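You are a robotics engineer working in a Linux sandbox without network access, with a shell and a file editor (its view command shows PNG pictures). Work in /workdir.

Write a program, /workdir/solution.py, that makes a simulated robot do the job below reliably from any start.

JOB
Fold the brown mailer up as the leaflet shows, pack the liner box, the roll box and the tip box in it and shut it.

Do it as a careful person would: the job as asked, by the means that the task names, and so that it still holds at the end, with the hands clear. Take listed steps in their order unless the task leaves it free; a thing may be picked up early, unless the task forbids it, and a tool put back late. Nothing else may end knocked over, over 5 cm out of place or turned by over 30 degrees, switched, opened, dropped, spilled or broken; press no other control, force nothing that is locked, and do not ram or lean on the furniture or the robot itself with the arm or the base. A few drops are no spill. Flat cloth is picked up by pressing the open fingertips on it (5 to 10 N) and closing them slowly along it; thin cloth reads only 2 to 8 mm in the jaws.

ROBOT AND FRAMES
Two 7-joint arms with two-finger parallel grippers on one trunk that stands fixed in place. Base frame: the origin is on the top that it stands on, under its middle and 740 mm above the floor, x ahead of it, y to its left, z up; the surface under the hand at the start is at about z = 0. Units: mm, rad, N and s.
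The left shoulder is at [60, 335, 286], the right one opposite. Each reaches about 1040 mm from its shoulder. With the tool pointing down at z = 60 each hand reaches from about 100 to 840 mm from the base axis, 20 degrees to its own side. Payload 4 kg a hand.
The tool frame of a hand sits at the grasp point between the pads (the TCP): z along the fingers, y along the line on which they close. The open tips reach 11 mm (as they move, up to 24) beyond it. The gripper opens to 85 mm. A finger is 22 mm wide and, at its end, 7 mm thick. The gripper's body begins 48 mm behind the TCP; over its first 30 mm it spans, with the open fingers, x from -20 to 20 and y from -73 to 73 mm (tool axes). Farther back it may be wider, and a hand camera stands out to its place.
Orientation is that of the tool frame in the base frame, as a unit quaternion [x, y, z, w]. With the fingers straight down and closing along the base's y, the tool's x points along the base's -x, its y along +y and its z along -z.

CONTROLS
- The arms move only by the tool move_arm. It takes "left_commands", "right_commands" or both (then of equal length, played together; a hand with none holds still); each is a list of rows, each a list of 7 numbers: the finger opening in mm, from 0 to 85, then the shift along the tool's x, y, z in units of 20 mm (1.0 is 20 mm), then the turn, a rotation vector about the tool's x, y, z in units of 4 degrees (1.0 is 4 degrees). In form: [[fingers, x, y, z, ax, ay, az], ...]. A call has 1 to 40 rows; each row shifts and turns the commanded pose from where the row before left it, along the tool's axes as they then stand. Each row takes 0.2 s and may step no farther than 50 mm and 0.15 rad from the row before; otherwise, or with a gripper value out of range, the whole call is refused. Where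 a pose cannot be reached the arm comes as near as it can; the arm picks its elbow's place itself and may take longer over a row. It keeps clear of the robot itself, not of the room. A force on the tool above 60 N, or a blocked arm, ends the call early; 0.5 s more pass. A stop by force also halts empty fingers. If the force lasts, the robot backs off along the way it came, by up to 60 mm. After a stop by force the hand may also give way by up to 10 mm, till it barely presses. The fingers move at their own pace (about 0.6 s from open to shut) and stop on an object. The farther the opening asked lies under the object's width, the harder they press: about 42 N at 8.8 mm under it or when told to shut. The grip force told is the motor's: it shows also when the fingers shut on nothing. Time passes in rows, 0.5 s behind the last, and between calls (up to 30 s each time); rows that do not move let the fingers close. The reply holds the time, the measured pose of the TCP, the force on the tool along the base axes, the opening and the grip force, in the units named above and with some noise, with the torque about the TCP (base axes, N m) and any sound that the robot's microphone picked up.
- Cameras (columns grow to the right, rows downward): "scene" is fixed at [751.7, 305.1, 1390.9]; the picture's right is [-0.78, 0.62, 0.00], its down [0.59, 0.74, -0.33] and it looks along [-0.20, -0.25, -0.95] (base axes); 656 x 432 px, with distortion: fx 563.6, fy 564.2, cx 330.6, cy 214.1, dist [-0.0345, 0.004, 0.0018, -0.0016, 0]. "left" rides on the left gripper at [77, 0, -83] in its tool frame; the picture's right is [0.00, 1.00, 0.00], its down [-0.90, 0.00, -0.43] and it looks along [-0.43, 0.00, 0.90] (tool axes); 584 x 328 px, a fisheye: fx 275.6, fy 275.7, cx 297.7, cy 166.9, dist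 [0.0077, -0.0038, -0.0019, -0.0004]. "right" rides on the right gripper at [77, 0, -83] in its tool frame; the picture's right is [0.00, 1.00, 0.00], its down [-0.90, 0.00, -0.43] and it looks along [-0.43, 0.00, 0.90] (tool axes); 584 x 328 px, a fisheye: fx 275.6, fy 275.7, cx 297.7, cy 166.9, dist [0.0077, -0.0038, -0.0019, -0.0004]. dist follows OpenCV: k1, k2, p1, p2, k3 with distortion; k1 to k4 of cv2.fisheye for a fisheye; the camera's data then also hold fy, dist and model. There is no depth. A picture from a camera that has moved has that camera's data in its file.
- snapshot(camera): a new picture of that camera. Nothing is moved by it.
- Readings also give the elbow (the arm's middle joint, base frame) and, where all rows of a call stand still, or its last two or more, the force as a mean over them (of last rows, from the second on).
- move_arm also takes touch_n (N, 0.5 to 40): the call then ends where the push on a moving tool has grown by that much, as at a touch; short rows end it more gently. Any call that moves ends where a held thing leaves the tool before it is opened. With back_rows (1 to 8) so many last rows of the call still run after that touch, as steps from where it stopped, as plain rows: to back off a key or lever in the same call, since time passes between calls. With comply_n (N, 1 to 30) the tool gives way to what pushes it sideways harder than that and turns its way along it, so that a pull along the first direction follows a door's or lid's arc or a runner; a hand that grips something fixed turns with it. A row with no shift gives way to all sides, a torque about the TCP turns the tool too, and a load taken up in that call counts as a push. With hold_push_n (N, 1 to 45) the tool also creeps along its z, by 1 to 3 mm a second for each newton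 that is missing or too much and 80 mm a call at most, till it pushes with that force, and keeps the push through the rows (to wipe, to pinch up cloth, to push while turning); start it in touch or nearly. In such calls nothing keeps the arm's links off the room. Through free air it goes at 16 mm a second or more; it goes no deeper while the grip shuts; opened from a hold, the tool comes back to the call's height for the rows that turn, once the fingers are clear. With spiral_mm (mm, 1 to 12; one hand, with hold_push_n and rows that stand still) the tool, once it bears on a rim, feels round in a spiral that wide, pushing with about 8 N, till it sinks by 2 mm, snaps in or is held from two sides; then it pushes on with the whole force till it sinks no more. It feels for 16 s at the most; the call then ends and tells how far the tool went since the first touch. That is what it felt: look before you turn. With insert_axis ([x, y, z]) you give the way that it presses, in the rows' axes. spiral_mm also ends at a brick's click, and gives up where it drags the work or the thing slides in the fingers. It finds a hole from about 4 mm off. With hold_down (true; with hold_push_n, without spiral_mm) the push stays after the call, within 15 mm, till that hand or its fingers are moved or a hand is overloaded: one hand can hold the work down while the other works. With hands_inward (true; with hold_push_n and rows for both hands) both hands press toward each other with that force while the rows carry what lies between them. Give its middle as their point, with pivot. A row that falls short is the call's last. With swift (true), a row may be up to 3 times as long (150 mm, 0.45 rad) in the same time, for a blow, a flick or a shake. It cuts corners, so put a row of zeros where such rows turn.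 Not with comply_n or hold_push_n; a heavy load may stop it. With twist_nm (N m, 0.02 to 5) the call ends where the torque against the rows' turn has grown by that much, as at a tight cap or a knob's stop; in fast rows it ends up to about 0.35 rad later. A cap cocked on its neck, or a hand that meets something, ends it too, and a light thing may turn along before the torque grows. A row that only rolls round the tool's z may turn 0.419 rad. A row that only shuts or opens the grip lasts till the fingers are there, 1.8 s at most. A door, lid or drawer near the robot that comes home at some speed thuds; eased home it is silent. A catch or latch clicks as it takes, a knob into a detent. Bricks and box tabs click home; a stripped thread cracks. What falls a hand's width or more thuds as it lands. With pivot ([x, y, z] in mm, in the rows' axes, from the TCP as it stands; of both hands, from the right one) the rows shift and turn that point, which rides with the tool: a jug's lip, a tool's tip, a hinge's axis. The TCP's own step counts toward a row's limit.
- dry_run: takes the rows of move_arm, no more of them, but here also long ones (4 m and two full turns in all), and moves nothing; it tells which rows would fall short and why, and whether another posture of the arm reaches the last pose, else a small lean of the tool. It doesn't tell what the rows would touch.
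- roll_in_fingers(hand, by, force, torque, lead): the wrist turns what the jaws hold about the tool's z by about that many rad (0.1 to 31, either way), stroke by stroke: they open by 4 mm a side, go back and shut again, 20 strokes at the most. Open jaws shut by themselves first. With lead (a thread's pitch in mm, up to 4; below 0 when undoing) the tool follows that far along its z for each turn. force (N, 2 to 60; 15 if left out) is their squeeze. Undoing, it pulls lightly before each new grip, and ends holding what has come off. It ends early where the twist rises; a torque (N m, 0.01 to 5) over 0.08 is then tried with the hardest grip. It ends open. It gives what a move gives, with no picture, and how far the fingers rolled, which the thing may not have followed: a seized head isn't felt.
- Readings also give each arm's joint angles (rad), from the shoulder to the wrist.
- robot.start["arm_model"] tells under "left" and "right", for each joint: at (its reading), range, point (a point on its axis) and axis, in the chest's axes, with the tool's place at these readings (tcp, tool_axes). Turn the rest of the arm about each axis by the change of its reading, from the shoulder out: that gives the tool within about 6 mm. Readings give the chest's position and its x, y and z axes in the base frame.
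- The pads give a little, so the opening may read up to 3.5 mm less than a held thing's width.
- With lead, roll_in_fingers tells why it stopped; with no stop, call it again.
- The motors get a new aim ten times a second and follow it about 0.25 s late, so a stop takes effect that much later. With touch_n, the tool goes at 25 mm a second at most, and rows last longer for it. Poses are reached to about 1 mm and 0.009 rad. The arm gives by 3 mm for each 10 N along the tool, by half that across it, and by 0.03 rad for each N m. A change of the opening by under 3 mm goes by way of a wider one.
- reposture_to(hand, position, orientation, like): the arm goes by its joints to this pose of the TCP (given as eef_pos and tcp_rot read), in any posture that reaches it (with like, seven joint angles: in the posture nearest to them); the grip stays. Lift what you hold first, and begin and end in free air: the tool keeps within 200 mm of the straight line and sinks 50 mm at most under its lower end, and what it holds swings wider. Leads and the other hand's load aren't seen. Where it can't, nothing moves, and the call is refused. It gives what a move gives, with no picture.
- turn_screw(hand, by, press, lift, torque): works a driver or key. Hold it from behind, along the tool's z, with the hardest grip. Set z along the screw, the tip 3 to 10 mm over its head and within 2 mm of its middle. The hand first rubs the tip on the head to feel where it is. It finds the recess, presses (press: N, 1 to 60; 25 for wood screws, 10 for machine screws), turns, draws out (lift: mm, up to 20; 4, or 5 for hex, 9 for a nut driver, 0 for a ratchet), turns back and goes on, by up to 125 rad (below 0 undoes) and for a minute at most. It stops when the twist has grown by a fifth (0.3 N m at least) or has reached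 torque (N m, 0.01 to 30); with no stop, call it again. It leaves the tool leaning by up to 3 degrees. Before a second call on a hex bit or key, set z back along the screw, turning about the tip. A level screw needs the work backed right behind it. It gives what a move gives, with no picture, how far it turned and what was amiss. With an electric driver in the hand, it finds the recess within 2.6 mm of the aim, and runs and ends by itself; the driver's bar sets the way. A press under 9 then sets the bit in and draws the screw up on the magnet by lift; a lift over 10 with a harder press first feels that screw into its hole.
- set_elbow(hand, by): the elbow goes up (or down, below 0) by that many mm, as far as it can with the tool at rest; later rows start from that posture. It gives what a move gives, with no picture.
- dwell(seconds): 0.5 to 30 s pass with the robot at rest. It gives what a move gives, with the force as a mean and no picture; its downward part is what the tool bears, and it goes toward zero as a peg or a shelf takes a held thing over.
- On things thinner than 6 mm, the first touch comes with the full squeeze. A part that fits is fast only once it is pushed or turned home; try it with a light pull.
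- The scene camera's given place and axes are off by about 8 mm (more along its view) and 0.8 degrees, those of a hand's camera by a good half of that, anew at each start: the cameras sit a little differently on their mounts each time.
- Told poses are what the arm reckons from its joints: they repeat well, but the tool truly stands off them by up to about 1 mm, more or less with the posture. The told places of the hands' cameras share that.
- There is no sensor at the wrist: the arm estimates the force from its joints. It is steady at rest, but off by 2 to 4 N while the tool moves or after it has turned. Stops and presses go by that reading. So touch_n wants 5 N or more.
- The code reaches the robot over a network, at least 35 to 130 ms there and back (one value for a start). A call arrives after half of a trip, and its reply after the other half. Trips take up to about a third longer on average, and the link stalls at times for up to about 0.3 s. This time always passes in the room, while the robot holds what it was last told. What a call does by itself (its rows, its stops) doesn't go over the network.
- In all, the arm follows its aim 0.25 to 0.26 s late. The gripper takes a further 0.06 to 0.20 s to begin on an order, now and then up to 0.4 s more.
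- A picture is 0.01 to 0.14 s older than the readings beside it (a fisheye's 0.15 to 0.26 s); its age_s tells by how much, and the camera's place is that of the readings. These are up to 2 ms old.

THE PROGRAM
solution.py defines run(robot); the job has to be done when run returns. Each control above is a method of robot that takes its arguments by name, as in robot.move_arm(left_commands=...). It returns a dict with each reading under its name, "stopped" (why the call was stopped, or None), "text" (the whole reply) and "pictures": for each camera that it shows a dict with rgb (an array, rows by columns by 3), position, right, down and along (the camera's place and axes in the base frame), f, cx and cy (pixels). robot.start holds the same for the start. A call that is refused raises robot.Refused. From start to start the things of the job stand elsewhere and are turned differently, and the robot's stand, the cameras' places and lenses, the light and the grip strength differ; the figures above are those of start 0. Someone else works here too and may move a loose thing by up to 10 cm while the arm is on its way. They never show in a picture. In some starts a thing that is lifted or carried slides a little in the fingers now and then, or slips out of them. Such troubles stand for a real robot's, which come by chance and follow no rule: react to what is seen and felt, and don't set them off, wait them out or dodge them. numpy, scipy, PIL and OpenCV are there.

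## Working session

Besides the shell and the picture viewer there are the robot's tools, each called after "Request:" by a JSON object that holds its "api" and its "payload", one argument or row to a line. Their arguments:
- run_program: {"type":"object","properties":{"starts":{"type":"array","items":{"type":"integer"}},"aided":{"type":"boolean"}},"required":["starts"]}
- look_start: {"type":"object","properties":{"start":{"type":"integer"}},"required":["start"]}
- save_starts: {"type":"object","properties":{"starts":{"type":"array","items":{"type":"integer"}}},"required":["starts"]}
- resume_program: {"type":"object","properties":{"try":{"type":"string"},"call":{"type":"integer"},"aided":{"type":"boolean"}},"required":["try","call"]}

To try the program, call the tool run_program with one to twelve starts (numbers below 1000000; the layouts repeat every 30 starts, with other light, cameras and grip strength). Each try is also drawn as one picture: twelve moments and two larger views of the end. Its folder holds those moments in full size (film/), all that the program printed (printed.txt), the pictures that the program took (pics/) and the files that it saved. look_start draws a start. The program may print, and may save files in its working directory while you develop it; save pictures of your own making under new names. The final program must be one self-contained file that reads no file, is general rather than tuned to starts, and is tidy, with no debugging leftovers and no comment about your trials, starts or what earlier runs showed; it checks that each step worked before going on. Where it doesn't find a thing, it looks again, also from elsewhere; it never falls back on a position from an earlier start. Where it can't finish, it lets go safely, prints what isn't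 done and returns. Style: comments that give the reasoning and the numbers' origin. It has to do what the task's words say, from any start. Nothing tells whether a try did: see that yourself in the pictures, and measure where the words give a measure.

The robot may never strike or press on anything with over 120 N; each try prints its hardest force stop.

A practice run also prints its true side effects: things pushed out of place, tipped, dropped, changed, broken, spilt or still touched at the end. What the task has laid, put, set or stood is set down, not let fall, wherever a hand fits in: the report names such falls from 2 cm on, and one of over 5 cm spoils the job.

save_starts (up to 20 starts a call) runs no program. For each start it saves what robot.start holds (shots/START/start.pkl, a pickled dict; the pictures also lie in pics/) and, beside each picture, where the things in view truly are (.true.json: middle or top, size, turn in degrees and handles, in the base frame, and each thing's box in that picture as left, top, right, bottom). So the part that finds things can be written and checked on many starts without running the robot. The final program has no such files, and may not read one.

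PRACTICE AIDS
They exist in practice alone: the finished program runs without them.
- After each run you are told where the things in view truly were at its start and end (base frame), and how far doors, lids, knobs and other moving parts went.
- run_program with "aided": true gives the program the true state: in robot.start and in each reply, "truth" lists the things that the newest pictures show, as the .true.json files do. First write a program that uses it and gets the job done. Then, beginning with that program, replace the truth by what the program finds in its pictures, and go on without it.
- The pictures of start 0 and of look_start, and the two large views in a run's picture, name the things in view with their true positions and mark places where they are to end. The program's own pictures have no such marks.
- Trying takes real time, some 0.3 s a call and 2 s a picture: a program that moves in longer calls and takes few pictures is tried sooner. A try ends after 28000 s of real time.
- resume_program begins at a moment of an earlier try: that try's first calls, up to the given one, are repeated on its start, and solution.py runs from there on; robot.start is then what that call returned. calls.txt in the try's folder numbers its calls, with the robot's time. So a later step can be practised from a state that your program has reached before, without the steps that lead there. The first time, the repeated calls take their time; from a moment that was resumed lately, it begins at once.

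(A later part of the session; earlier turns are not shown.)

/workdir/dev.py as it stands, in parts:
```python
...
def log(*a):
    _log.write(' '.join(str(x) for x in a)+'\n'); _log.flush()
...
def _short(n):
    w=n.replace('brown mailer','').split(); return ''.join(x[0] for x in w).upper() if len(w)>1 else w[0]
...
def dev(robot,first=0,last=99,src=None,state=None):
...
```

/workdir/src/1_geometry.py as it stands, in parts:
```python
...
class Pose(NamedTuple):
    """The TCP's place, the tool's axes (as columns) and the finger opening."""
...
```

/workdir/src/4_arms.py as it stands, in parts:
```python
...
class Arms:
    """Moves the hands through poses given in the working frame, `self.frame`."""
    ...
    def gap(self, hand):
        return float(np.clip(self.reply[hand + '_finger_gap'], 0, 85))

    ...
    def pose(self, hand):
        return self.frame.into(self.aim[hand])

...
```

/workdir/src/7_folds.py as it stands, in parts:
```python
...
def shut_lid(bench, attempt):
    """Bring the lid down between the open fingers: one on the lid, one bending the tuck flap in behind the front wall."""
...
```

```bash
cd /workdir && cat src/1_geometry.py src/2_model.py src/4_arms.py
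```

```text
"""Fold the brown mailer, pack the three small boxes in it and shut it.

The blank is first slid round until its lid points away from the robot, so
that each hand has one side of it to itself.  The folds then follow the
leaflet: front and back wall, ears, side walls, (packing,) wings and tuck
flap, lid.  The hand cameras locate the mailer and check it after every step.

Lengths are mm and angles degrees.  The mailer's frame has its origin on the
table under the middle of the base panel, X along the base's length and Y
toward the lid.  `side` is +1 for the +X side, which the right hand serves,
and -1 for the other.
"""
import itertools
import re
from typing import NamedTuple

import cv2
import numpy as np
from scipy.optimize import least_squares
from scipy.spatial.transform import Rotation

HANDS = ('left', 'right')
HAND = {1: 'right', -1: 'left'}
OTHER = {'left': 'right', 'right': 'left'}
SHOULDER = {'left': np.array([60., 335., 286.]), 'right': np.array([60., -335., 286.])}


class Trouble(Exception):
    """A step went wrong in a way that looking again and repeating it may mend."""


class GiveUp(Exception):
    """The job cannot be finished."""


# ------------------------------------------------------------------ geometry

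def vec(*numbers):
    return np.array(numbers, float)


def sind(angle):
    return np.sin(np.radians(angle))


def cosd(angle):
    return np.cos(np.radians(angle))


def heading(v):
    return np.degrees(np.arctan2(v[1], v[0]))


def wrap(angle, period=360):
    return (angle + period / 2) % period - period / 2


def norm(v):
    return np.linalg.norm(v, axis=-1)


def turn(axis, angle):
    """Rotation matrix about a unit axis."""
    return Rotation.from_rotvec(vec(*axis) * np.radians(angle)).as_matrix()


class Pose(NamedTuple):
    """The TCP's place, the tool's axes (as columns) and the finger opening."""
    p: np.ndarray
    R: np.ndarray
    gap: float

    def shifted(self, *by):
        return Pose(self.p + vec(*by), self.R, self.gap)

    def raised(self, z):
        return self.shifted(0, 0, max(0, z - self.p[2]))

    def opened(self, gap):
        return Pose(self.p, self.R, gap)

    @property
    def tip(self):
        return self.p + self.R[:, 2] * tip_length(self.gap)


class Frame:
    """A place on the table with a heading."""

    def __init__(self, x=0., y=0., yaw=0.):
        self.origin, self.yaw, self.R = vec(x, y, 0), yaw, turn((0, 0, 1), yaw)

    def out(self, thing):
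        """Points or a pose, from this frame into the base frame."""
        if isinstance(thing, Pose):
            return Pose(self.out(thing.p), self.R @ thing.R, thing.gap)
        return np.asarray(thing) @ self.R.T + self.origin

    def into(self, thing):
        """Points or a pose, from the base frame into this one."""
        if isinstance(thing, Pose):
            return Pose(self.into(thing.p), self.R.T @ thing.R, thing.gap)
        return (np.asarray(thing) - self.origin) @ self.R

    def moved(self, dx, dy, dyaw=0.):
        return Frame(self.origin[0] + dx, self.origin[1] + dy, self.yaw + dyaw)


BASE = Frame()


def tip_length(gap):
    """How far the fingertips reach beyond the TCP: they swing forward as they shut."""
    return float(np.interp(gap, (0, 10, 20, 30, 40, 50, 60, 70, 80, 85),
                           (24.2, 24.1, 23.6, 22.8, 21.7, 20.1, 18.1, 15.6, 12.5, 10.8)))


def tilted(rotvec, azimuth):
    """Tool axes: fingers down, camera toward `azimuth`, then tipped by `rotvec`."""
    c, s = cosd(azimuth), sind(azimuth)
    return Rotation.from_rotvec(rotvec).as_matrix() @ np.array([[c, s, 0], [s, -c, 0], [0, 0, -1]])


def tipping(up):
    """The rotation vector that takes the vertical into the direction `up`."""
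    axis = np.cross((0, 0, 1), up)
    return axis / max(norm(axis), 1e-9) * np.arctan2(norm(axis), up[2])


def lean(to_x, to_y, azimuth):
    """Tool axes of a hand whose body leans by these angles toward +x and +y."""
    return tilted(tipping(vec(np.tan(np.radians(to_x)), np.tan(np.radians(to_y)), 1)), azimuth)


def upright(azimuth):
    return lean(0, 0, azimuth)


def tip_at(point, R, gap=0, offset=(0, 0, 0)):
    """The pose that puts the fingertips' middle, plus `offset` in tool axes, at `point`."""
    return Pose(vec(*point) - R @ (vec(0, 0, tip_length(gap)) + offset), R, gap)


# The shut fingers end in a block of 22 x 14 that widens to 24 within 5 mm.
TIP_CORNERS = np.array([(x, y, z) for x in (-11, 11) for y, z in ((7, 0), (-7, 0), (12, -5), (-12, -5))], float)


def tip_against(point, normal, R):
    """The pose in which the shut fingertips just touch the plane through `point`, on its `normal` side."""
    return tip_at(point - normal * (TIP_CORNERS @ R.T @ normal).min(), R)


def tip_over(x, y, z, R):
    """The pose with the shut fingertips over (x, y) and their lowest corner at height z."""
    return tip_against(vec(x, y, z), vec(0, 0, 1), R)


# -------------------------------------------------------------- the things

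# Length and width of the small boxes; all are BOX_HEIGHT high.
BOXES = {'roll box': (85, 44), 'tip box': (75, 46), 'liner box': (110, 40)}
BOX_HEIGHT = 16

# The blank's measures, taken from top views of it.  The card is 3 thick and
# its creases act as hinges in its middle plane.
HALF_CARD = 1.5
HALF_LENGTH, HALF_WIDTH = 98.3, 59
WALL = 71
RIM = WALL + HALF_CARD
LID_LENGTH = 114.5


class Panel(NamedTuple):
    """A stiff part of the blank: the panel it hangs on, its crease and its outline when flat."""
    parent: object
    crease: tuple
    axis: tuple
    outline: list


def rectangle(x0, x1, y0, y1):
    return [(x0, y0), (x1, y0), (x1, y1), (x0, y1)]


def make_panels():
    panels = {
        'base': Panel(None, (0, 0), (1, 0), rectangle(-98.3, 98.3, -59, 59)),
        'front': Panel('base', (0, -59), (-1, 0), rectangle(-96.5, 96.5, -130, -59)),
        'back': Panel('base', (0, 59), (1, 0), rectangle(-96.5, 96.5, 59, 130)),
        'lid': Panel('back', (0, 130), (1, 0), rectangle(-87, 87, 130, 244.5)),
        'tuck': Panel('lid', (0, 244.5), (1, 0), [(-83, 244.5), (83, 244.5), (83, 292), (77, 303), (66, 309),
                                                 (-66, 309), (-77, 303), (-83, 292)]),
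    }
    ear = [(95, 62.6), (150, 62.6), (150, 112), (125, 126), (95, 129)]
    for side in HAND:
        for name, parent, crease, outline in (
                ('front ear', 'front', 95, [(x, -y) for x, y in ear]),
                ('back ear', 'back', 95, ear),
                ('wing', 'lid', 87, [(87, 133), (100, 135), (125, 150), (150, 182), (150, 217), (87, 238)]),
                ('outer wall', 'base', 98.3, rectangle(98.3, 169.3, -60, 60)),
                ('wall top', ('outer wall', side), 169.3, rectangle(169.3, 176, -57, 57)),
                ('inner wall', ('wall top', side), 176, [(176, -57), (246.5, -53), (246.5, 53), (176, 57)])):
            panels[name, side] = Panel(parent, (side * crease, 0), (0, -side), [(side * x, y) for x, y in outline])
    return panels


def outline_points(outline, spacing):
    corners = np.array(outline, float)
    return np.vstack([np.linspace(a, b, int(np.ceil(norm(b - a) / spacing)), endpoint=False)
                      for a, b in zip(corners, np.roll(corners, -1, axis=0))])


PANELS = make_panels()
EDGES = {name: outline_points(panel.outline, 7) for name, panel in PANELS.items()}
EDGE_OWNER = np.repeat(np.arange(len(EDGES)), [len(points) for points in EDGES.values()])
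EDGE_STARTS = np.flatnonzero(np.diff(EDGE_OWNER)) + 1


def folded_edges(frame, angles):
    """Points round every panel in the base frame, on its lower and on its upper face: (2, n, 3)."""
    placed, faces = {None: (np.eye(3), np.zeros(3))}, []
    for name, panel in PANELS.items():
        R, shift = placed[panel.parent]
        if angles.get(name):
            fold, crease = turn((*panel.axis, 0), angles[name]), vec(*panel.crease, HALF_CARD)
            R, shift = R @ fold, R @ (crease - fold @ crease) + shift
        placed[name] = R, shift
        lower = EDGES[name] @ R[:, :2].T + shift
        faces.append(np.stack([lower, lower + 2 * HALF_CARD * R[:, 2]]))
    return frame.out(np.concatenate(faces, axis=1))


def box_corners(name, frame, margin=(0, 0)):
    """The eight corners of a small box, whose frame lies under its middle; the first four are its foot."""
    x, y = vec(*BOXES[name]) / 2 + margin
    return frame.out([(*corner, z) for z in (0, BOX_HEIGHT) for corner in rectangle(-x, x, -y, y)])


class Plan:
    """A raster over the table top, for top views and for finding free room."""
    CELL, X0, Y0, SHAPE = 5, -200, -850, (250, 300)

    @classmethod
    def cells(cls, points):
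        return (np.asarray(points)[..., 1::-1] - (cls.Y0, cls.X0)) / cls.CELL

    @classmethod
    def points(cls):
        x, y = np.indices(cls.SHAPE) * cls.CELL
        return np.stack([x + cls.X0, y + cls.Y0, 0 * x], axis=-1).astype(float)

    @classmethod
    def cover(cls, outlines):
        covered = np.zeros(cls.SHAPE, np.uint8)
        for outline in outlines:
            cv2.fillPoly(covered, [np.round(cls.cells(outline)).astype(np.int32)], 1)
        return covered

    @classmethod
    def stamp(cls, outlines, radius):
        """Outlines that lie round the origin, as a kernel for filtering a raster."""
        row, column = -cls.X0 // cls.CELL + radius, -cls.Y0 // cls.CELL
        covered = cls.cover([np.asarray(outline) + (radius * cls.CELL, 0, 0) for outline in outlines])
        return covered[row - radius:row + radius + 1, column - radius:column + radius + 1]


def flat_outlines(frame):
    return [frame.out([(x, y, 0) for x, y in panel.outline]) for panel in PANELS.values()]


def disc(radius):
    return cv2.getStructuringElement(cv2.MORPH_ELLIPSE, (2 * radius + 1, 2 * radius + 1))


# -------------------------------------------------------------------- moving

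# The last joint stops where the camera points back at the arm's own elbow, so
# each hand turns only within the full circle that begins at this azimuth.
AZIMUTH_FROM = {'right': -130, 'left': -230}
# By the arm model, the wrist lies 310 behind the TCP and keeps 243 to 735 from the shoulder.
WRIST = 310
REACH = (260, 718)


def attitude(R, hand):
    """Base-frame tool axes as (tipping, azimuth), the azimuth within that wrist's own circle."""
    tip = tipping(-R[:, 2])
    azimuth = heading(Rotation.from_rotvec(-tip).apply(R[:, 0]))
    return tip, (azimuth - AZIMUTH_FROM[hand]) % 360 + AZIMUTH_FROM[hand]


def wrist_turn(pose, hand):
    """About how far the last joint is from the middle of its range at this base-frame pose."""
    return abs(attitude(pose.R, hand)[1] - heading(pose.p - SHOULDER[hand]))


def within_wrist(hand, point, azimuth):
    """The azimuth nearest to this one that leaves the last joint (175 either way) some room at that place."""
    middle = heading(point - SHOULDER[hand]) + (15 if hand == 'right' else -15)
    return float(np.clip(azimuth, middle - 155, middle + 155))


def outside_of(hand, wrist):
    """The level direction across an arm, away from the robot's middle."""
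    return turn((0, 0, 1), heading(wrist - SHOULDER[hand]))[:, 1] * np.sign(SHOULDER[hand][1])


def posture(model, chest, hand, pose):
    """Joint angles for a base-frame pose, by the arm's model, with the elbow up and swung 17 degrees outward."""
    side = 1 if hand == 'right' else -1

    def misses(joints):
        R, shift, places = np.eye(3), chest, []
        for angle, at, point, axis in zip(joints, model['at'], np.array(model['point']), np.array(model['axis'])):
            places.append(R @ point + shift)
            step = turn(axis / norm(axis), np.degrees(angle - at))
            R, shift = R @ step, R @ (point - step @ point) + shift
        elbow, wrist = places[3] - SHOULDER[hand], places[5] - SHOULDER[hand]
        return [*(R @ model['tcp'] + shift - pose.p) / 300,
                *Rotation.from_matrix(pose.R.T @ R @ np.transpose(model['tool_axes'])).as_rotvec(),
                elbow @ outside_of(hand, places[5]) / norm(np.cross(elbow, wrist / norm(wrist))) - sind(17)]

    toward = np.radians(heading(pose.p - SHOULDER[hand]))
    last = side * (np.radians(attitude(pose.R, hand)[1]) - toward) - .3
    return least_squares(misses, [side * toward - .5, .5, -.7, 1.6, .25, 1.2, last], max_nfev=20).x.tolist()


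def reaching(hand, point, azimuth, gap=0):
    """The base-frame pose with the tips at `point`, leaning no more than the arm needs, and that lean."""
    outward = vec(*point) - SHOULDER[hand]
    across = turn((0, 0, 1), heading(outward))[:, 1]
    for angle in sorted(range(-30, 31), key=abs):
        pose = tip_at(point, turn(across, angle) @ upright(azimuth), gap)
        if REACH[0] < norm(pose.p - WRIST * pose.R[:, 2] - SHOULDER[hand]) < REACH[1]:
            break
    return pose, abs(angle)


def eased(hand, pose):
    """A base-frame pose, tipped about its fingertips as far as it takes to keep the wrist 252 from the shoulder."""
    wrist = pose.p - WRIST * pose.R[:, 2] - SHOULDER[hand]
    axis = np.cross(wrist / norm(wrist), pose.R[:, 2])
    if norm(wrist) >= 252:
        return pose
    angle = min(15, np.degrees((252 - norm(wrist)) / WRIST / norm(axis)))
    return tip_at(pose.tip, turn(axis / norm(axis), angle) @ pose.R, pose.gap)


def rows_between(a, b, count):
    """`count` equal move_arm rows that lead from one pose to the other."""
    rotvec = Rotation.from_matrix(a.R.T @ b.R).as_rotvec() / count
    rows, R = [], a.R
    for i in range(1, count + 1):
        gap = np.clip(a.gap + (b.gap - a.gap) * i / count, 0, 85)
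        rows.append([float(n) for n in (gap, *(R.T @ (b.p - a.p) / count / 20), *(np.degrees(rotvec) / 4))])
        R = R @ Rotation.from_rotvec(rotvec).as_matrix()
    return rows


class Arms:
    """Moves the hands through poses given in the working frame, `self.frame`."""

    def __init__(self, robot):
        self.robot, self.reply, self.frame = robot, robot.start, BASE
        self.aim = {hand: self.measured(hand, self.gap(hand)) for hand in HANDS}
        self.held = {}
        self.pressing = set()
        self.clicks = 0

    def gap(self, hand):
        return float(np.clip(self.reply[hand + '_finger_gap'], 0, 85))

    def measured(self, hand, gap):
        R = Rotation.from_quat(self.reply[hand + '_tcp_rot']).as_matrix()
        return Pose(vec(*self.reply[hand + '_eef_pos']), R, gap)

    def rebase(self, hand):
        """Rows are relative: take up the measured pose wherever the robot has changed its own aim."""
        self.aim[hand] = self.measured(hand, self.aim[hand].gap)

    def pose(self, hand):
        return self.frame.into(self.aim[hand])

    def tip(self, hand):
        return self.frame.into(self.measured(hand, self.gap(hand))).tip

    def call(self, control, **arguments):
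        try:
            reply = getattr(self.robot, control)(**arguments)
        except self.robot.Refused as refusal:
            raise Trouble(f'{control} was refused: {refusal}')
        if control != 'snapshot':
            self.reply = reply
        self.clicks += reply['text'].count('click')
        return reply

    def view(self, camera):
        return View(camera, self.call('snapshot', camera=camera)['pictures'][camera])

    def wait(self, seconds):
        self.call('dwell', seconds=seconds)

    def move(self, paths, step=40, **options):
        """Play {hand: poses} together, at most `step` mm a row.  Tells whether a touch ended it."""
        length = max(map(len, paths.values()))
        goals = [{hand: eased(hand, self.frame.out(path[min(i, len(path) - 1)])) for hand, path in paths.items()}
                 for i in range(length)]
        for _ in range(6):
            rows, owner, aim = {hand: [] for hand in paths}, [], self.aim
            for i, goal in enumerate(goals):
                count = max(1, *(int(np.ceil(max(norm(goal[hand].p - aim[hand].p) / step,
                                                 Rotation.from_matrix(aim[hand].R.T @ goal[hand].R).magnitude() / .135)))
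                                 for hand in paths))
                for hand in paths:
                    rows[hand] += rows_between(aim[hand], goal[hand], count)
                owner, aim = owner + [i] * count, goal
            self.aim.update(aim)
            row = self.play(rows, options)
            if row is None or 'touch_n' in options and 'as much as was asked' in self.reply['text']:
                return row is not None
            if 'held thing' not in self.reply['text']:
                raise Trouble(self.reply['stopped'])
            # The grip's watch also fires when card merely slides off the fingers: go on from there.
            goals = goals[owner[row]:]
        raise Trouble('the move was stopped again and again')

    def play(self, rows, options):
        """Send rows, 40 to a call.  Gives the index of the row at which the robot stopped, if it did."""
        total = len(next(iter(rows.values())))
        for first in range(0, total, 40):
            reply = self.call('move_arm', **{hand + '_commands': part[first:first + 40] for hand, part in rows.items()},
                              **options)
            short = [float(mm) for mm in re.findall(r'short by ([\d.]+) mm', reply['text'])]
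            lost = [hand for hand, width in self.held.items() if self.gap(hand) < width - 4.5]
            if reply['stopped'] or max(short, default=0) > 3 or lost:
                for hand in HANDS:
                    self.rebase(hand)
                if lost:
                    self.held.clear()
                    raise Trouble('the box slipped out of the fingers')
                if not reply['stopped']:
                    raise Trouble('a pose was out of reach')
                row = re.search(r'stopped in row (\d+)', reply['text'])
                return min(first + int(row.group(1)) - 1, total - 1) if row else first
        return None

    def go(self, hand, *poses, step=40, **options):
        return self.move({hand: poses}, step, **options)

    def can_reach(self, paths):
        """Whether the robot says that it can follow {hand: poses}, which also keeps it clear of itself."""
        rows = {}
        for hand, path in paths.items():
            poses = [self.aim[hand], *(eased(hand, self.frame.out(pose)) for pose in path)]
            poses += poses[-1:] * (max(map(len, paths.values())) - len(path))
            rows[hand + '_commands'] = [rows_between(a, b, 1)[0] for a, b in zip(poses, poses[1:])]
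        try:
            return 'every row is in reach' in self.robot.dry_run(**rows)['text']
        except self.robot.Refused:
            return False

    def between(self, hand, a, b):
        """Poses from a on to b, the wrist turning the way round that its last joint allows."""
        (tip_a, from_a), (tip_b, to_b) = (attitude(self.frame.R @ pose.R, hand) for pose in (a, b))
        return [Pose(a.p + (b.p - a.p) * u, self.frame.R.T @ tilted(tip_a + (tip_b - tip_a) * u, from_a + (to_b - from_a) * u),
                     a.gap + (b.gap - a.gap) * u)
                for u in np.linspace(0, 1, 2 + int(abs(to_b - from_a) // 45))[1:]]

    def swing(self, hand, azimuth):
        """Turn the hand on the spot, by the joints, as near to that base-frame azimuth as the wrist gets here.

        Turned by rows, the arm shares the turn among all joints, and the elbow drifts into their limits.
        """
        now, start = self.aim[hand], self.robot.start
        pose = Pose(now.p, upright(within_wrist(hand, now.p, attitude(upright(azimuth), hand)[1])), now.gap)
        try:
            self.call('reposture_to', hand=hand, position=pose.p.tolist(),
                      orientation=Rotation.from_matrix(pose.R).as_quat().tolist(),
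                      like=posture(start['arm_model'][hand], vec(*start['chest position']), hand, pose))
        except Trouble:
            return
        self.aim[hand] = pose
        if self.reply['stopped']:
            self.rebase(hand)
            raise Trouble(self.reply['stopped'])

    def lift_elbow(self, hand):
        """Long moves by rows let the elbow sink inward, toward the robot's mast: bring it back up."""
        pose = self.aim[hand]
        sink = (SHOULDER[hand] - self.reply[hand + '_elbow']) @ outside_of(hand, pose.p - WRIST * pose.R[:, 2])
        if sink > 50:
            self.call('set_elbow', hand=hand, by=100)

    def face(self, poses, height):
        """Get ready to travel to these poses: rise to `height` and make any large turn there."""
        for hand, pose in poses.items():
            azimuth = attitude(self.frame.R @ pose.R, hand)[1]
            if abs(azimuth - attitude(self.aim[hand].R, hand)[1]) > 60:
                if self.aim[hand].p[2] < height:
                    self.go(hand, self.pose(hand).raised(height))
                self.swing(hand, azimuth)

    def route(self, poses, height):
        """Ways for one or both hands to their poses, with the TCP at `height` or more in between, as {hand: poses}.

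        The robot does not keep its hands apart, so each first moves out to its
        own side, there goes forward or back, and only then comes in.
        """
        def to_side(at, y):
            """Sideways to y; a hand that would pass the robot's mast on the way first moves 210 ahead of it."""
            passes = abs(y - at.p[1]) > 40 and min(at.p[1], y) < 120 and max(at.p[1], y) > -120
            ahead = at.shifted(max(0, 210 - at.p[0]) * passes, 0, 0)
            return [self.frame.into(stop) for stop in (at, ahead, ahead.shifted(0, y - at.p[1], 0))]

        legs = {}
        for hand, pose in poses.items():
            start, end = self.aim[hand].raised(height), self.frame.out(pose).raised(height)
            y = (max if hand == 'left' else min)(start.p[1], end.p[1])
            out, back = to_side(start, y), to_side(end, y)[::-1]
            legs[hand] = out, self.between(hand, out[-1], back[0]), [*back[1:], pose]
        longest = max(len(across) for _, across, _ in legs.values())
        return {hand: out + across + across[-1:] * (longest - len(across)) + back for hand, (out, across, back) in legs.items()}

    def travel(self, poses, height):
        self.face(poses, height)
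        self.move(self.route(poses, height))

    def unwind(self):
        """Lift both hands and turn their cameras forward; a wrist may start at either end of its range."""
        paths = {}
        for side, hand in HAND.items():
            pose = self.pose(hand).raised(330)
            forearm = heading(pose.p - WRIST * pose.R[:, 2] - self.reply[hand + '_elbow'])
            rough = forearm + side * np.degrees(self.reply[hand + '_joint angles'][6])
            azimuth = rough + wrap(attitude(pose.R, hand)[1] - rough)
            paths[hand] = [pose] + [Pose(pose.p, upright(a), 0) for a in np.linspace(azimuth, 0, 5)[1:]]
        self.move(paths)

    def feel(self, hand, *by, newtons=6):
        """Move slowly by that much or until the tool touches something.  Tells whether it did."""
        return self.go(hand, self.pose(hand).shifted(*by), step=3, touch_n=newtons)

    def push(self, hand, newtons, direction=(0, 0, -1)):
        """Advance till the tool pushes with that force, and keep it up."""
        pose = self.pose(hand)
        self.go(hand, *[pose] * 8, hold_push_n=newtons, hold_down=True,
                insert_axis=[float(n) for n in pose.R.T @ direction])
        self.rebase(hand)

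    def press(self, hand, newtons, direction=(0, 0, -1)):
        """Hold the mailer down for the other hand."""
        self.pressing.add(hand)
        self.push(hand, newtons, direction)
        if -vec(*self.reply[hand + '_contact_force']) @ self.frame.R @ direction < newtons / 2:
            raise Trouble('found nothing to press on')

    def let_go(self, hand, gap=None):
        """End a push, by opening or else by lifting.  The robot's aim lay deeper than the tool stood."""
        pose = self.pose(hand)
        if gap:
            self.go(hand, *[pose.opened(gap)] * 3)
        else:
            self.go(hand, pose.shifted(0, 0, 18))
        self.pressing.discard(hand)
        self.rebase(hand)

    def withdraw(self, hand, height, least=0):
        """Back the hand out along its fingers till their tips are at `height`, by `least` mm at the least."""
        pose = self.pose(hand)
        distance = np.clip((pose.tip[2] - height) / min(pose.R[2, 2], -.5), least, 150)
        self.go(hand, pose.shifted(*(-distance * pose.R[:, 2])), step=20)
        self.rebase(hand)
```

```bash
cd /workdir && cat src/5_look.py src/6_boxes.py; ./l1 049_start27 331 420 230
```

```text
# ------------------------------------------------------- looking and sliding

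# Here both arms reach every fold, and the base stays on the shallowest table.
WORKPLACE = Frame(335, 0, -90)
# Middle of the smallest circle round the blank: turned about it, the blank sweeps the least room.
PIVOT = vec(0, 52, 0)
# Pairs of opposite inside corners of the outline, each with the way out of it.
# Two shut fingertips that stand in such a pair cage the blank.
CAGES = (((124, 134.5, 1, 0), (-124, 134.5, -1, 0)),
         ((161.5, -68.5, .7, -.7), (-161.5, 68.5, -.7, .7)),
         ((161.5, 68.5, .7, .7), (-161.5, -68.5, -.7, -.7)))
# Where fingertips stand on the table beside the blank to lift its walls.
FINGER_ROOM = (rectangle(240, 280, -30, 20), rectangle(-280, -240, -30, 20), rectangle(-50, -10, -160, -125))
# Middle of the two hands (x, y) and their cameras' azimuth.  The first three
# cover the table and show each camera the blank from opposite sides.
LOOKOUTS = ((325, 0, 180), (480, 0, 0), (260, 0, 0), (450, -200, 150), (330, 150, 30), (300, -250, 30))


class Bench:
    """Knows where the mailer and the boxes are, and looks for them."""

    def __init__(self, robot):
        self.arms, self.mailer = Arms(robot), Mailer()
        self.boxes = {}
        self.footholds = []

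    def look_from(self, x, y, azimuth, hands=HANDS):
        """Pictures from 400 above the table; the tips clear the upright lid (251) and the leaflet (265)."""
        arms = self.arms
        arms.frame = BASE
        azimuths = {hand: attitude(arms.aim[hand].R, hand)[1] for hand in hands}
        # A leaning hand straightens as it rises, or its wrist would be overbent.
        arms.move({hand: [arms.aim[hand]._replace(R=upright(azimuths[hand])).raised(314)] for hand in hands})
        places = {hand: vec(x, y - side * 140, 290) for side, hand in HAND.items() if hand in hands}
        arms.move(arms.route({hand: tip_at(place, upright(within_wrist(hand, place, azimuths[hand])))
                              for hand, place in places.items()}, 314))
        for hand in hands:
            arms.swing(hand, azimuth if hand == 'right' else -azimuth)
        return [arms.view(hand) for hand in hands]

    def survey(self, names, blank=False):
        """Find these boxes, and the flat blank if asked, looking from more and more places."""
        views = []
        for number, lookout in enumerate(LOOKOUTS):
            views += self.look_from(*lookout)
            if number < 2:
                continue
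            if blank:
                self.mailer.frame = find_blank(views)
                if self.mailer.frame is None or self.mailer.fit(views, calibrate=True) < .7:
                    continue
            found = {name: self.agreed_box(name, views) for name in names}
            if None not in found.values():
                self.boxes.update(found)
                return
            if number == 2:
                views.append(self.arms.view('scene'))
        raise GiveUp('could not find all of: ' + ', '.join(['the mailer'] * blank + list(names)))

    def locate(self, names):
        missing = [name for name in names if name not in self.boxes]
        if missing:
            self.survey(missing)

    def agreed_box(self, name, views):
        """The box's frame, if two views agree on it: the leaflet's drawings and things on the floor shift between views."""
        seen = [(misfit, frame, i) for i, view in enumerate(views)
                for misfit, frame in find_box(name, view, self.mailer.mounts[view.camera])]
        for misfit, frame, i in sorted(seen, key=lambda candidate: candidate[0]):
            if misfit < 6 and any(j != i and other_misfit < 12 and norm(other.origin - frame.origin) < 20
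                                  for other_misfit, other, j in seen):
                return frame
        return None

    def watch(self, folds=None, hands=HANDS):
        """Locate the mailer and measure its folds.

        `folds` gives, for those just worked on, the angle that is expected and
        the range to try.  Leaves the working frame on the mailer.
        """
        mailer, folds = self.mailer, folds or {}
        mailer.angles.update({name: angles[0] for name, angles in folds.items()})
        before = mailer.frame, dict(mailer.angles)
        free = [name for name in PANELS if name in folds or mailer.angles[name] and name not in mailer.fixed]
        views = []
        for lookout in LOOKOUTS[:2]:
            views += self.look_from(*lookout, hands)
            for anew in (False, True):
                mailer.frame, mailer.angles = before[0], dict(before[1])
                if anew:
                    mailer.search(views)
                    if not any(mailer.angles.values()):
                        mailer.frame = find_blank(views) or mailer.frame
                for name in [*folds] * 2:
                    mailer.scan(views, name, *folds[name][1:])
                if mailer.fit(views, free) > .6:
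                    self.arms.frame = mailer.frame
                    return views
        raise GiveUp('the mailer is not where it was, or not in the shape that it should have')


def slide_path(frame, direction):
    """Frames that take the blank to the workplace: straight to the turning place, then round in that direction."""
    angle = wrap(WORKPLACE.yaw - frame.yaw)
    if abs(angle) > 60:
        angle = direction * (direction * angle % 360)
    start, end = frame.out(PIVOT), WORKPLACE.out(PIVOT)
    steps = [(point, frame.yaw) for point in np.linspace(start, end, 2 + int(norm(end - start) / 16))]
    steps += [(end, yaw) for yaw in frame.yaw + np.linspace(0, angle, 2 + int(abs(angle) / 5))[1:]]
    return [Frame(*(point - turn((0, 0, 1), yaw) @ PIVOT)[:2], yaw) for point, yaw in steps]


def swept_room(path):
    """The table that the blank and the fingertips need on that path, with 15 to spare except where it sets out."""
    outlines = [outline for frame in path[min(2, len(path) - 1):] for outline in flat_outlines(frame)]
    outlines += [WORKPLACE.out([(x, y, 0) for x, y in room]) for room in FINGER_ROOM]
    return cv2.dilate(Plan.cover(outlines), disc(3)) | Plan.cover(flat_outlines(path[0]) + flat_outlines(path[1]))


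def cage_pose(hand, frame, corner, flip, out=0, z=-1.8):
    """A fingertip in that corner of the blank, or `out` mm out of it, and the hand's lean.

    It is aimed 1.8 below the table top, since it climbs onto the card unless it
    bears on the table a little.  The camera points inward unless flipped.
    """
    x, y, out_x, out_y = corner
    point = frame.out((x + out * out_x, y + out * out_y, z))
    pose, angle = reaching(hand, point, frame.yaw + 180 * ((x > 0) != flip))
    return tip_over(*point, pose.R), angle


def cage_strokes(path, boxes):
    """Ways to cage the blank as (frames of the path that it serves for, {hand: (corner, flip)}), best first."""
    strokes = []
    for rank, corners in enumerate(CAGES):
        for pair, flips in itertools.product((corners, corners[::-1]), itertools.product((False, True), repeat=2)):
            grips, count, worst = dict(zip(HANDS, zip(pair, flips))), 0, 0
            tips = [cage_pose(hand, path[0], *grips[hand], out=18)[0].tip for hand in HANDS]
            if any(np.all(np.abs(frame.into(tip)[:2]) < vec(*BOXES[name]) / 2 + 18)
                   for tip in tips for name, frame in boxes.items()):
                continue
            for frame in path:
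                poses, leans = zip(*(cage_pose(hand, frame, *grips[hand]) for hand in HANDS))
                crossed = poses[0].p[1] < poses[1].p[1] - 25
                if crossed or max(leans) > 9 or any(wrist_turn(pose, hand) > 160 or norm(pose.p[:2]) < 140
                                                    for hand, pose in zip(HANDS, poses)):
                    break
                count, worst = count + 1, max(worst, *leans)
            if count > 1:
                # Beyond the table's edge, 435 ahead at the least, the card may sag and pass under a fingertip.
                ahead = max(cage_pose(hand, path[count - 1], *grips[hand])[0].p[0] for hand in HANDS)
                doubt = 12 * (ahead > 425 and count < 12)
                merit = count + 20 * (count == len(path)) - worst - 6 * (rank > 0) - 2 * sum(flips) - doubt
                strokes.append((merit, path[:count], grips))
    return [stroke[1:] for stroke in sorted(strokes, key=lambda stroke: -stroke[0])]


def slide_blank(bench, path):
    """One stroke along the path, as far as one cage serves."""
    arms = bench.arms
    arms.frame = BASE
    for frames, grips in cage_strokes(path, bench.boxes):
        def poses(frame, *places):
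            return {hand: [cage_pose(hand, frame, *grips[hand], out, z)[0] for out, z in places] for hand in HANDS}

        start = {hand: path[0] for hand, path in poses(frames[0], (18, 10)).items()}
        stroke = {hand: [cage_pose(hand, frame, *grips[hand])[0] for frame in frames] for hand in HANDS}
        arms.face(start, 200)
        if arms.can_reach({hand: way + stroke[hand][::4] for hand, way in arms.route(start, 200).items()}):
            break
    else:
        raise GiveUp('the blank lies where the hands cannot cage it')
    arms.travel(start, 200)
    arms.move(poses(frames[0], (18, .3), (0, .3), (0, -1.8)), step=8)
    arms.move(stroke)
    bench.mailer.frame = frames[-1]
    arms.move(poses(frames[-1], (2, .3), (10, .3), (10, 40)), step=15)


# ---------------------------------------------------------- handling the boxes

# Tip heights: boxes are carried just clear of each other, so that one that
# slips out falls flat and not far; only over the mailer's rim (74) higher.
CARRY, OVER_RIM, HOVER = 40, 102, 115
# Where each box goes in the mailer: x, y, the height it stands at, the camera's
# azimuth and the hand's lean away from the nearer side wall.  The floor
# (180 x 115) has no room for all three plus the fingers, so the liner box lies across the others.
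PLACES = {'roll box': (-33, 2, 3, -90, 8), 'tip box': (33, 2, 3, -90, -8), 'liner box': (0, -8, 19, 0, 0)}


def way_out(bench, point):
    """Places from `point` to free room before or beside the mailer, clear of its lid and wings and the robot's mast."""
    frame = bench.mailer.frame if bench.mailer.fixed else WORKPLACE
    x, y, z = frame.into(point)
    if abs(x) < 200 and y < -90:
        stops = [(x / 2, -150)]
    elif y < 50 or z > 280 or not bench.mailer.fixed:
        stops = [(np.clip(x, -245, 245), -60)]
    else:
        stops = [(np.sign(x) * 250, min(y, 250)), (np.sign(x) * 245, -60)]
    return [frame.out((*stop, 0)) for stop in ((x, y), *stops)]


def way_to(bench, hand, point, azimuth, gap):
    """Base-frame poses that take a hand, empty or with a box, to above `point`; it turns in free room."""
    arms = bench.arms
    now = arms.aim[hand]

    def height(place):
        if hand not in arms.held:
            return HOVER
        x, y, _ = bench.mailer.frame.into(place)
        near = np.interp(max(abs(x) - 165, -y - 125), (0, 25), (1, 0)) * bool(bench.mailer.fixed)
        return CARRY + near * (OVER_RIM - CARRY)

    def leg(stops, azimuth):
        places = [place for a, b in zip(stops, stops[1:]) for place in np.linspace(a, b, 2 + int(norm(b - a) / 36))[1:]]
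        return [reaching(hand, (*place[:2], height(place)), azimuth, gap)[0] for place in [stops[0], *places]]

    out, back = way_out(bench, now.tip), way_out(bench, point)[::-1]
    first, second = leg(out, attitude(now.R, hand)[1]), leg([out[-1], *back], azimuth)
    first = [pose.raised(now.p[2]) for pose in first]
    return first + arms.between(hand, first[-1], second[0]) + second[1:]


def choose_grip(frame, hands):
    """Hands and camera azimuths that take a box across its width; first those with least lean and most room for the camera."""
    obstacles = [BASE.origin, *SHOULDER.values()]
    choices = []
    for hand, azimuth in itertools.product(hands, (frame.yaw, frame.yaw + 180)):
        pose, angle = reaching(hand, frame.origin, azimuth)
        camera = frame.origin + 80 * pose.R[:, 0]
        room = min(norm((camera - obstacle)[:2]) for obstacle in obstacles)
        inward = -pose.R[1, 0] * np.sign(frame.origin[1]) * (frame.origin[0] > 300)
        cost = (2 * angle + 3 * (hand == 'left') + max(0, 150 - room) / 8 + 3 * inward
                + max(0, wrist_turn(pose, hand) - 135))
        choices.append((cost, hand, azimuth))
    return [choice[1:] for choice in sorted(choices)]


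def step_aside(bench, hand):
    """Take the idle arm out to its own side, where its upper arm stands upright and leaves the table free."""
    arms = bench.arms
    pose = tip_at((145, np.sign(SHOULDER[hand][1]) * 650, 330), upright(0))
    if norm(arms.aim[hand].p - pose.p) > 20:
        corner = tip_at((400, SHOULDER[hand][1] * 1.2, 330), upright(0))
        arms.travel({hand: corner}, 314)
        arms.go(hand, pose)


def hover_over(bench, name, hands):
    """Bring an open hand above the box and look at it from there.  Gives the hand and its azimuth."""
    arms, opening = bench.arms, BOXES[name][1] + 26
    for _ in range(4):
        bench.locate([name])
        arms.frame, expected = BASE, bench.boxes[name]
        for hand, azimuth in choose_grip(expected, hands):
            step_aside(bench, OTHER[hand])
            down = reaching(hand, (*expected.origin[:2], 8), azimuth, opening)[0]
            if arms.tip(hand)[2] > 280:
                arms.face({hand: down}, 0)
            way = way_to(bench, hand, expected.origin, azimuth, opening)
            if norm((arms.tip(hand) - expected.origin)[:2]) < 130 and arms.tip(hand)[2] < 150:
                way = arms.between(hand, arms.pose(hand), way[-1])
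            if arms.can_reach({hand: way[::-2][::-1] + [down]}):
                break
        else:
            raise GiveUp(f'neither hand can reach the {name}')
        arms.go(hand, *way, way[-1])
        arms.lift_elbow(hand)
        seen = [candidate for candidate in find_box(name, arms.view(hand), bench.mailer.mounts[hand])
                if norm(candidate[1].origin - expected.origin) < 160]
        if not seen:
            del bench.boxes[name]
            continue
        misfit, bench.boxes[name] = min(seen, key=lambda candidate: candidate[0])
        found = bench.boxes[name]
        if misfit < 2.5 and norm(found.origin - expected.origin) < 25 and abs(wrap(found.yaw - expected.yaw, 180)) < 15:
            return hand, azimuth + wrap(found.yaw - azimuth, 180)
    raise Trouble(f'got no clear view of the {name}')


def grip_height(name):
    """How high above a box's foot the tips take it; higher on the liner box, as they end over the other two."""
    return 8 if name == 'liner box' else 4


def pick(bench, name, hands=HANDS):
    """Take a box across its width.  Gives the hand and where the box stood."""
    arms, width = bench.arms, BOXES[name][1]
    hand, azimuth = hover_over(bench, name, hands)
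    # From here until it is set down again, nothing is sure about the box's place.
    place = bench.boxes.pop(name)
    x, y, _ = place.origin
    R = reaching(hand, (x, y, 8), azimuth)[0].R
    # A leaning hand stays higher by as much as its lower finger dips.
    grip = tip_at((x, y, max(grip_height(name), 2.5 + 30 * abs(R[2, 1]) + 11 * abs(R[2, 0]))), R, width)
    arms.go(hand, grip.opened(width + 26).shifted(0, 0, 18))
    if arms.go(hand, grip.opened(width + 26), step=5, touch_n=10):
        raise Trouble(f'a finger came down on the {name}')
    # 6 mm under the width squeezes with some 22 N: ample, and the carton keeps its shape.
    arms.go(hand, *[grip.opened(width - 6)] * 4)
    if not width - 4 < arms.gap(hand) < width + 4:
        raise Trouble(f'missed the {name}')
    arms.held[hand] = width
    arms.go(hand, arms.pose(hand).shifted(0, 0, 30), step=15)
    return hand, place


def set_down(arms, hand, pose, play):
    """Lower the box to about where `pose` would have it, till it touches, and open the fingers by `play`.

    Tells whether it did so: a box that touches higher up than two others would stand is kept.
    """
    if not arms.go(hand, pose.shifted(0, 0, 14), step=5, touch_n=10):
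        arms.feel(hand, 0, 0, -19, newtons=5)
    elif arms.tip(hand)[2] > 55:
        return False
    width = arms.held.pop(hand)
    arms.go(hand, *[arms.pose(hand).opened(width + play)] * 3)
    return True


def put_on_table(bench, hand, name, place):
    arms, width = bench.arms, BOXES[name][1]
    arms.frame = BASE
    azimuth = choose_grip(place, (hand,))[0][1]
    arms.go(hand, *way_to(bench, hand, place.origin, azimuth, width - 6))
    R = reaching(hand, place.origin, azimuth)[0].R
    if not set_down(arms, hand, tip_at(place.out((0, 0, grip_height(name))), R, width).opened(width - 6), 14):
        raise Trouble(f'something is in the way of the {name}')
    arms.go(hand, arms.pose(hand).shifted(0, 0, HOVER))
    bench.boxes[name] = place


def parking_place(bench, name, taken):
    """A hand that reaches the box, and the nearest free place for it that is surely on the table and within that hand's reach."""
    points, origin = Plan.points(), bench.boxes[name].origin
    free = Plan.cover([cv2.convexHull(np.float32([point[:2] for point in bench.footholds]))[:, 0]]) & (1 - taken)
    others = Plan.cover([box_corners(other, frame, (8, 26))[:4] for other, frame in bench.boxes.items() if other != name])
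    reach = {hand: norm(points[..., :2] - SHOULDER[hand][:2]) for hand in HANDS}
    # The hand needs this much room from the mast and from the arms' own columns.
    roomy = (points[..., 0] > 30) & (norm(points) > 150) & (np.minimum(*reach.values()) > 135)
    choices = []
    for yaw in range(0, 180, 15):
        body, with_fingers = (Plan.stamp([box_corners(name, Frame(yaw=yaw), margin)[:4]], 16) for margin in ((3, 3), (3, 8)))
        fits = roomy & (cv2.erode(free, body) > 0) & (cv2.dilate(others, with_fingers) == 0)
        for hand in HANDS:
            tilt = reaching(hand, origin, 0)[1]
            cost = np.where(fits & (REACH[0] < reach[hand]) & (reach[hand] < REACH[1] - 20), norm(points - origin), np.inf)
            if tilt < 16 and np.isfinite(cost.min()):
                choices.append((cost.min() + 25 * tilt, hand, Frame(*points.reshape(-1, 3)[cost.argmin(), :2], yaw)))
    if not choices:
        raise GiveUp(f'there is no free place for the {name}')
    return min(choices, key=lambda choice: choice[0])[1:]


def park(bench, name, taken):
    """Move a box out of the room that the blank will sweep."""
    hand, place = parking_place(bench, name, taken)
    pick(bench, name, (hand,))
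    put_on_table(bench, hand, name, place)


def pack(bench, name):
    """Put a box in its place in the mailer."""
    arms, width = bench.arms, BOXES[name][1]
    hand, old_place = pick(bench, name)
    x, y, z, azimuth, tilt = PLACES[name]
    if azimuth == 0 and hand == 'left':
        azimuth = 180
    frame = bench.mailer.frame
    arms.go(hand, *way_to(bench, hand, frame.out((x, -60, 0)), frame.yaw + azimuth, width - 6))
    arms.frame = frame
    pose = tip_at((x, y, z + grip_height(name)), lean(tilt, 0, azimuth), width).opened(width - 6)
    arms.go(hand, pose.raised(OVER_RIM + 12), step=20)
    if not set_down(arms, hand, pose, 6):
        arms.go(hand, arms.pose(hand).raised(OVER_RIM + 24))
        put_on_table(bench, hand, name, old_place)
        raise Trouble(f'the {name} met the rim')
    out = arms.pose(hand).shifted(*(-90 * pose.R[:, 2]))
    arms.go(hand, out, out.shifted(0, -30, 25), step=20)

#333 L[-102 -36 83] F[1 -1 2] shut_lid | M[-1 -1 y-0] 
#334 L[-102 -35 71] F[0 -3 25] !l sw24 q4=2.42 shut_lid | M[-1 -1 y-0] 
#336 R[37 58 258] F[-1 2 0] shut_lid | M[-1 -1 y-0] 
#337 R[37 58 178] F[-1 -1 0] shut_lid | M[-1 -1 y-0] 
#338 R[37 -35 158] F[1 0 0] g58 shut_lid | M[-1 -1 y-0] lid 41 
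#339 R[38 -21 108] F[1 -3 3] g54 shut_lid | M[-1 -1 y-0] TF 113 lid 50 
#340 R[37 -24 96] F[1 -1 3] g54 shut_lid | M[-1 -1 y-0] lid 58 
#341 R[37 -48 90] F[1 2 3] g70 shut_lid | M[-1 -1 y-0] TF 64 lid 81 
#342 R[37 -47 83] F[1 4 10] g71 shut_lid | M[-1 -1 y-0] lid 86 TF 51 
#343 dwell | M[-1 -1 y-0] TF 48 
#344 R[38 -50 119] F[0 1 -1] g70 shut_lid | M[-1 -1 y-0] TF 51 lid 61 
#345 L[-103 -35 81] F[1 1 2] shut_lid | M[-1 -1 y-0] 
FIT 0.98 at [337.1 7.5] -93.0 true-est M[-2 1 y0] lid 55/54 TF 50/51 RLW 93/92 LLW 95/94
#353 L[-103 -35 83] F[0 1 2] shut_lid | M[-2 1 y0] BW 91 
#354 L[-102 -35 71] F[-2 -4 24] !l sw26 q4=2.43 shut_lid | M[-2 1 y0] 
#356 R[38 58 258] F[0 1 -1] shut_lid | M[-1 1 y0] 
#357 R[37 58 178] F[0 1 0] shut_lid | M[-1 1 y0] 
#358 R[38 -35 157] F[0 1 -1] g58 shut_lid | M[-1 1 y0] 
#359 R[38 -21 108] F[2 -7 3] g54 shut_lid | M[-2 5 y2] TF 99 lid 61 
#360 R[38 -26 96] F[2 -7 2] g54 shut_lid | M[-2 6 y2] TF 87 lid 74 FW 91 
#361 R[38 -48 90] F[1 2 1] g70 shut_lid | M[-2 6 y2] TF 64 lid 85 
#362 R[38 -47 81] F[2 2 6] g72 shut_lid | M[-2 6 y2] TF 53 
#363 dwell | M[-2 6 y2] 
#364 R[39 -49 118] F[1 1 -1] g70 shut_lid | M[-2 6 y2] lid 63 
#365 L[-103 -35 81] F[1 1 0] shut_lid | M[-2 6 y2] LWT 90 
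FIT 0.98 at [341.8 7.6] -91.3 true-est M[-1 1 y0] lid 55/55 TF 51/53 RLW 92/92 LLW 94/94
#373 L[-102 -35 82] F[1 1 0] shut_lid | M[-1 1 y0] 
#374 L[-102 -35 71] F[0 -3 24] !l sw23 q4=2.43 shut_lid | M[-1 1 y0] 
#376 R[37 59 258] F[0 0 -1] shut_lid | M[-1 1 y0] 
#377 R[37 58 178] F[-1 0 0] shut_lid | M[-1 1 y0] 
#378 R[37 -34 157] F[0 2 -1] g58 shut_lid | M[-0 1 y0] 
#379 R[38 -21 109] F[4 -7 3] g54 shut_lid | M[-1 2 y0] TF 93 lid 67 
#380 R[38 -26 97] F[3 -7 6] g54 shut_lid | M[-2 4 y1] TF 85 lid 75 
#381 R[38 -48 90] F[0 2 1] g70 shut_lid | M[-2 4 y1] TF 62 lid 86 
#382 R[38 -48 81] F[2 2 4] g72 shut_lid | M[-2 4 y1] TF 52 
#383 dwell | M[-2 4 y1] 
#384 R[37 -49 119] F[0 1 0] g70 shut_lid | M[-2 4 y1] lid 62 
#385 L[-103 -35 82] F[0 1 -1] shut_lid | M[-2 4 y1] 
FIT 0.98 at [345.2 7.8] -90.1 true-est M[-1 1 y0] lid 55/55 TF 51/52 RLW 92/92 LLW 93/94
#393 L[-103 -35 83] F[0 1 1] shut_lid | M[-1 1 y0] 
#394 L[-102 -35 71] F[-1 -3 25] !l sw23 q4=2.43 shut_lid | M[-1 1 y0] 
#396 R[37 58 258] F[2 1 0] shut_lid | M[-1 1 y0] 
#397 R[38 58 179] F[-1 1 0] shut_lid | M[-1 1 y0] 
#398 R[37 -35 158] F[1 0 -1] g58 shut_lid | M[-1 1 y0] 
#399 R[38 -21 109] F[3 -5 3] g54 shut_lid | M[-1 4 y1] TF 98 lid 62 
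#400 R[38 -26 97] F[3 -7 4] g54 shut_lid | M[-1 5 y1] TF 88 lid 73 
#401 R[38 -49 90] F[0 1 1] g71 shut_lid | M[-1 5 y1] TF 64 lid 85 
#402 R[38 -48 82] F[1 2 5] g72 shut_lid | M[-1 5 y1] TF 53 
#403 dwell | M[-1 5 y1] 
#404 R[38 -49 120] F[-1 2 -2] g70 shut_lid | M[-1 5 y1] lid 62 
#405 L[-103 -36 81] F[2 0 -1] !l sw23 q4=2.42 shut_lid | M[-1 5 y1] 
FIT 0.98 at [349. 8.4] -88.7 true-est M[-1 1 y-0] lid 55/55 TF 51/53 RLW 91/92 LLW 92/94
ABORT GiveUp('Lid: no success in 4 tries') 
```

```bash
cd /workdir && cat > stub.py <<'EOF'
_go=Arms.go
def go(s,hand,*poses,step=40,**o):
    if _sy._getframe(1).f_code.co_name=='shut_lid' and len(poses)==4 and step==6:
        for p in poses:
            a=s.pose(hand)
            for u in (.34,.67,1):
                R=a.R@Rotation.from_rotvec(u*Rotation.from_matrix(a.R.T@p.R).as_rotvec()).as_matrix()
                _go(s,hand,Pose(a.p+(p.p-a.p)*u,R,a.gap+(p.gap-a.gap)*u),step=step)
                log('    ',{k:round(_T[n]['now'],1) for n in _T for k in [_short(n)] if k in('lid','TF','BW','FW','RLW','LLW')},round(s.gap(hand),1),round(s.aim[hand].gap,1))
        return
    return _go(s,hand,*poses,step=step,**o)
Arms.go=go
STEPS=STEPS[:8]+(('lid',lambda b:shut_lid(b,0)),)
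def run(robot): dev(robot,first=8,src='049_start27')
EOF
./mk stub.py
```

```text
(no output)
```

Request:
{"api": "resume_program", "payload": {
  "try": "049_start27",
  "call": 331,
  "aided": true
}}

```text
start 27: the program ran to its end; ended at 1118 s after 10 calls; force stops 0; side effects: parcel lid is still touched; parcel flap is still touched; parcel left side is still touched; parcel left roll is still touched; picture: runs/050_start27/film.png
truly, at the start (base frame, mm): brown mailer middle [315.0, -7.0, 2.0], turned -126.0 degrees; liner box middle [215.0, 253.0, 8.0], turned -14.0 degrees; brown mailer inside top [318.0, -10.0, 3.0], turned -126.0 degrees; roll box middle [52.0, 146.0, 8.0], turned 5.0 degrees; tip box middle [642.0, -301.0, 8.0], turned 150.0 degrees; brown mailer tuck flap middle [539.0, -169.0, 2.0], turned to -0.0 degrees (shut 90.0, open 0.0); brown mailer right lid wing middle [400.0, -209.0, 2.0], turned to 0.0 degrees (shut 90.0, open 0.0); brown mailer lid middle [467.0, -117.0, 2.0], turned to -0.0 degrees (shut 90.0, open 0.0); brown mailer left inner wall middle [438.0, 164.0, 2.0], turned to -0.0 degrees (shut 90.0, open 0.0); brown mailer left wall top middle [416.0, 133.0, 2.0], turned to -0.0 degrees (shut 90.0, open 0.0); brown mailer left outer wall middle [393.0, 101.0, 2.0], turned to -0.0 degrees (shut 90.0, open 0.0); brown mailer left front ear middle [310.0, 146.0, 2.0], turned to -0.0 degrees (shut 90.0, open 0.0); brown mailer left back ear middle [461.0, 37.0, 2.0], turned to 0.0 degrees (shut 90.0, open 0.0); brown mailer right back ear middle [319.0, -160.0, 2.0], turned to 0.0 degrees (shut 90.0, open 0.0); brown mailer back wall middle [391.0, -63.0, 2.0], turned to -0.0 degrees (shut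 90.0, open 0.0); brown mailer left lid wing middle [533.0, -25.0, 2.0], turned to 0.0 degrees (shut 90.0, open 0.0)
truly, at the end (base frame, mm): brown mailer middle [338.0, 9.0, 2.0], turned -93.0 degrees; liner box middle [332.0, 10.0, 27.0], turned -93.0 degrees; brown mailer inside top [342.0, 9.0, 3.0], turned -93.0 degrees; roll box middle [343.0, 40.0, 11.0], turned 177.0 degrees; tip box middle [340.0, -22.0, 11.0], turned -3.0 degrees; brown mailer left lid wing middle [337.0, 94.0, 78.0], turned to 94.1 degrees (shut 90.0, open 0.0); brown mailer tuck flap middle [292.0, 11.0, 98.0], turned to 111.5 degrees (shut 90.0, open 0.0); brown mailer left wall top middle [343.0, 103.0, 72.0], turned to 90.6 degrees (shut 90.0, open 0.0); brown mailer lid middle [346.0, 8.0, 101.0], turned to 58.8 degrees (shut 90.0, open 0.0); brown mailer left front ear middle [310.0, 105.0, 36.0], turned to 90.0 degrees (shut 90.0, open 0.0); brown mailer right lid wing middle [328.0, -77.0, 78.0], turned to 92.3 degrees (shut 90.0, open 0.0); brown mailer left outer wall middle [343.0, 107.0, 37.0], turned to 90.3 degrees (shut 90.0, open 0.0); brown mailer left inner wall middle [343.0, 100.0, 37.0], turned to 88.9 degrees (shut 90.0, open 0.0); brown mailer right wall top middle [333.0, -86.0, 72.0], turned to 92.1 degrees (shut 90.0, open 0.0); brown mailer front wall middle [279.0, 12.0, 37.0], turned to 89.3 degrees (shut 90.0, open 0.0); brown mailer left back ear middle [375.0, 102.0, 35.0], turned to 90.0 degrees (shut 90.0, open 0.0)
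truly, parts that move: brown mailer tuck flap turns from 90 (shut) to 0 (open) degrees: -0 at the start, -2 to 112.9 on the way, 111.5 at the end; brown mailer right lid wing turns from 90 (shut) to 0 (open) degrees: 0 at the start, 0 to 155.2 on the way, 92.3 at the end; brown mailer lid turns from 90 (shut) to 0 (open) degrees: -0 at the start, -62.3 to 61.9 on the way, 58.8 at the end; brown mailer left inner wall turns from 90 (shut) to 0 (open) degrees: -0 at the start, -0.1 to 137.4 on the way, 88.9 at the end; brown mailer left wall top turns from 90 (shut) to 0 (open) degrees: -0 at the start, -0.1 to 93.8 on the way, 90.6 at the end; brown mailer left outer wall turns from 90 (shut) to 0 (open) degrees: -0 at the start, -0.1 to 90.4 on the way, 90.3 at the end; brown mailer left front ear turns from 90 (shut) to 0 (open) degrees: -0 at the start, -38.2 to 151.3 on the way, 90 at the end; brown mailer left back ear turns from 90 (shut) to 0 (open) degrees: 0 at the start, -32.4 to 143.1 on the way, 90 at the end
```

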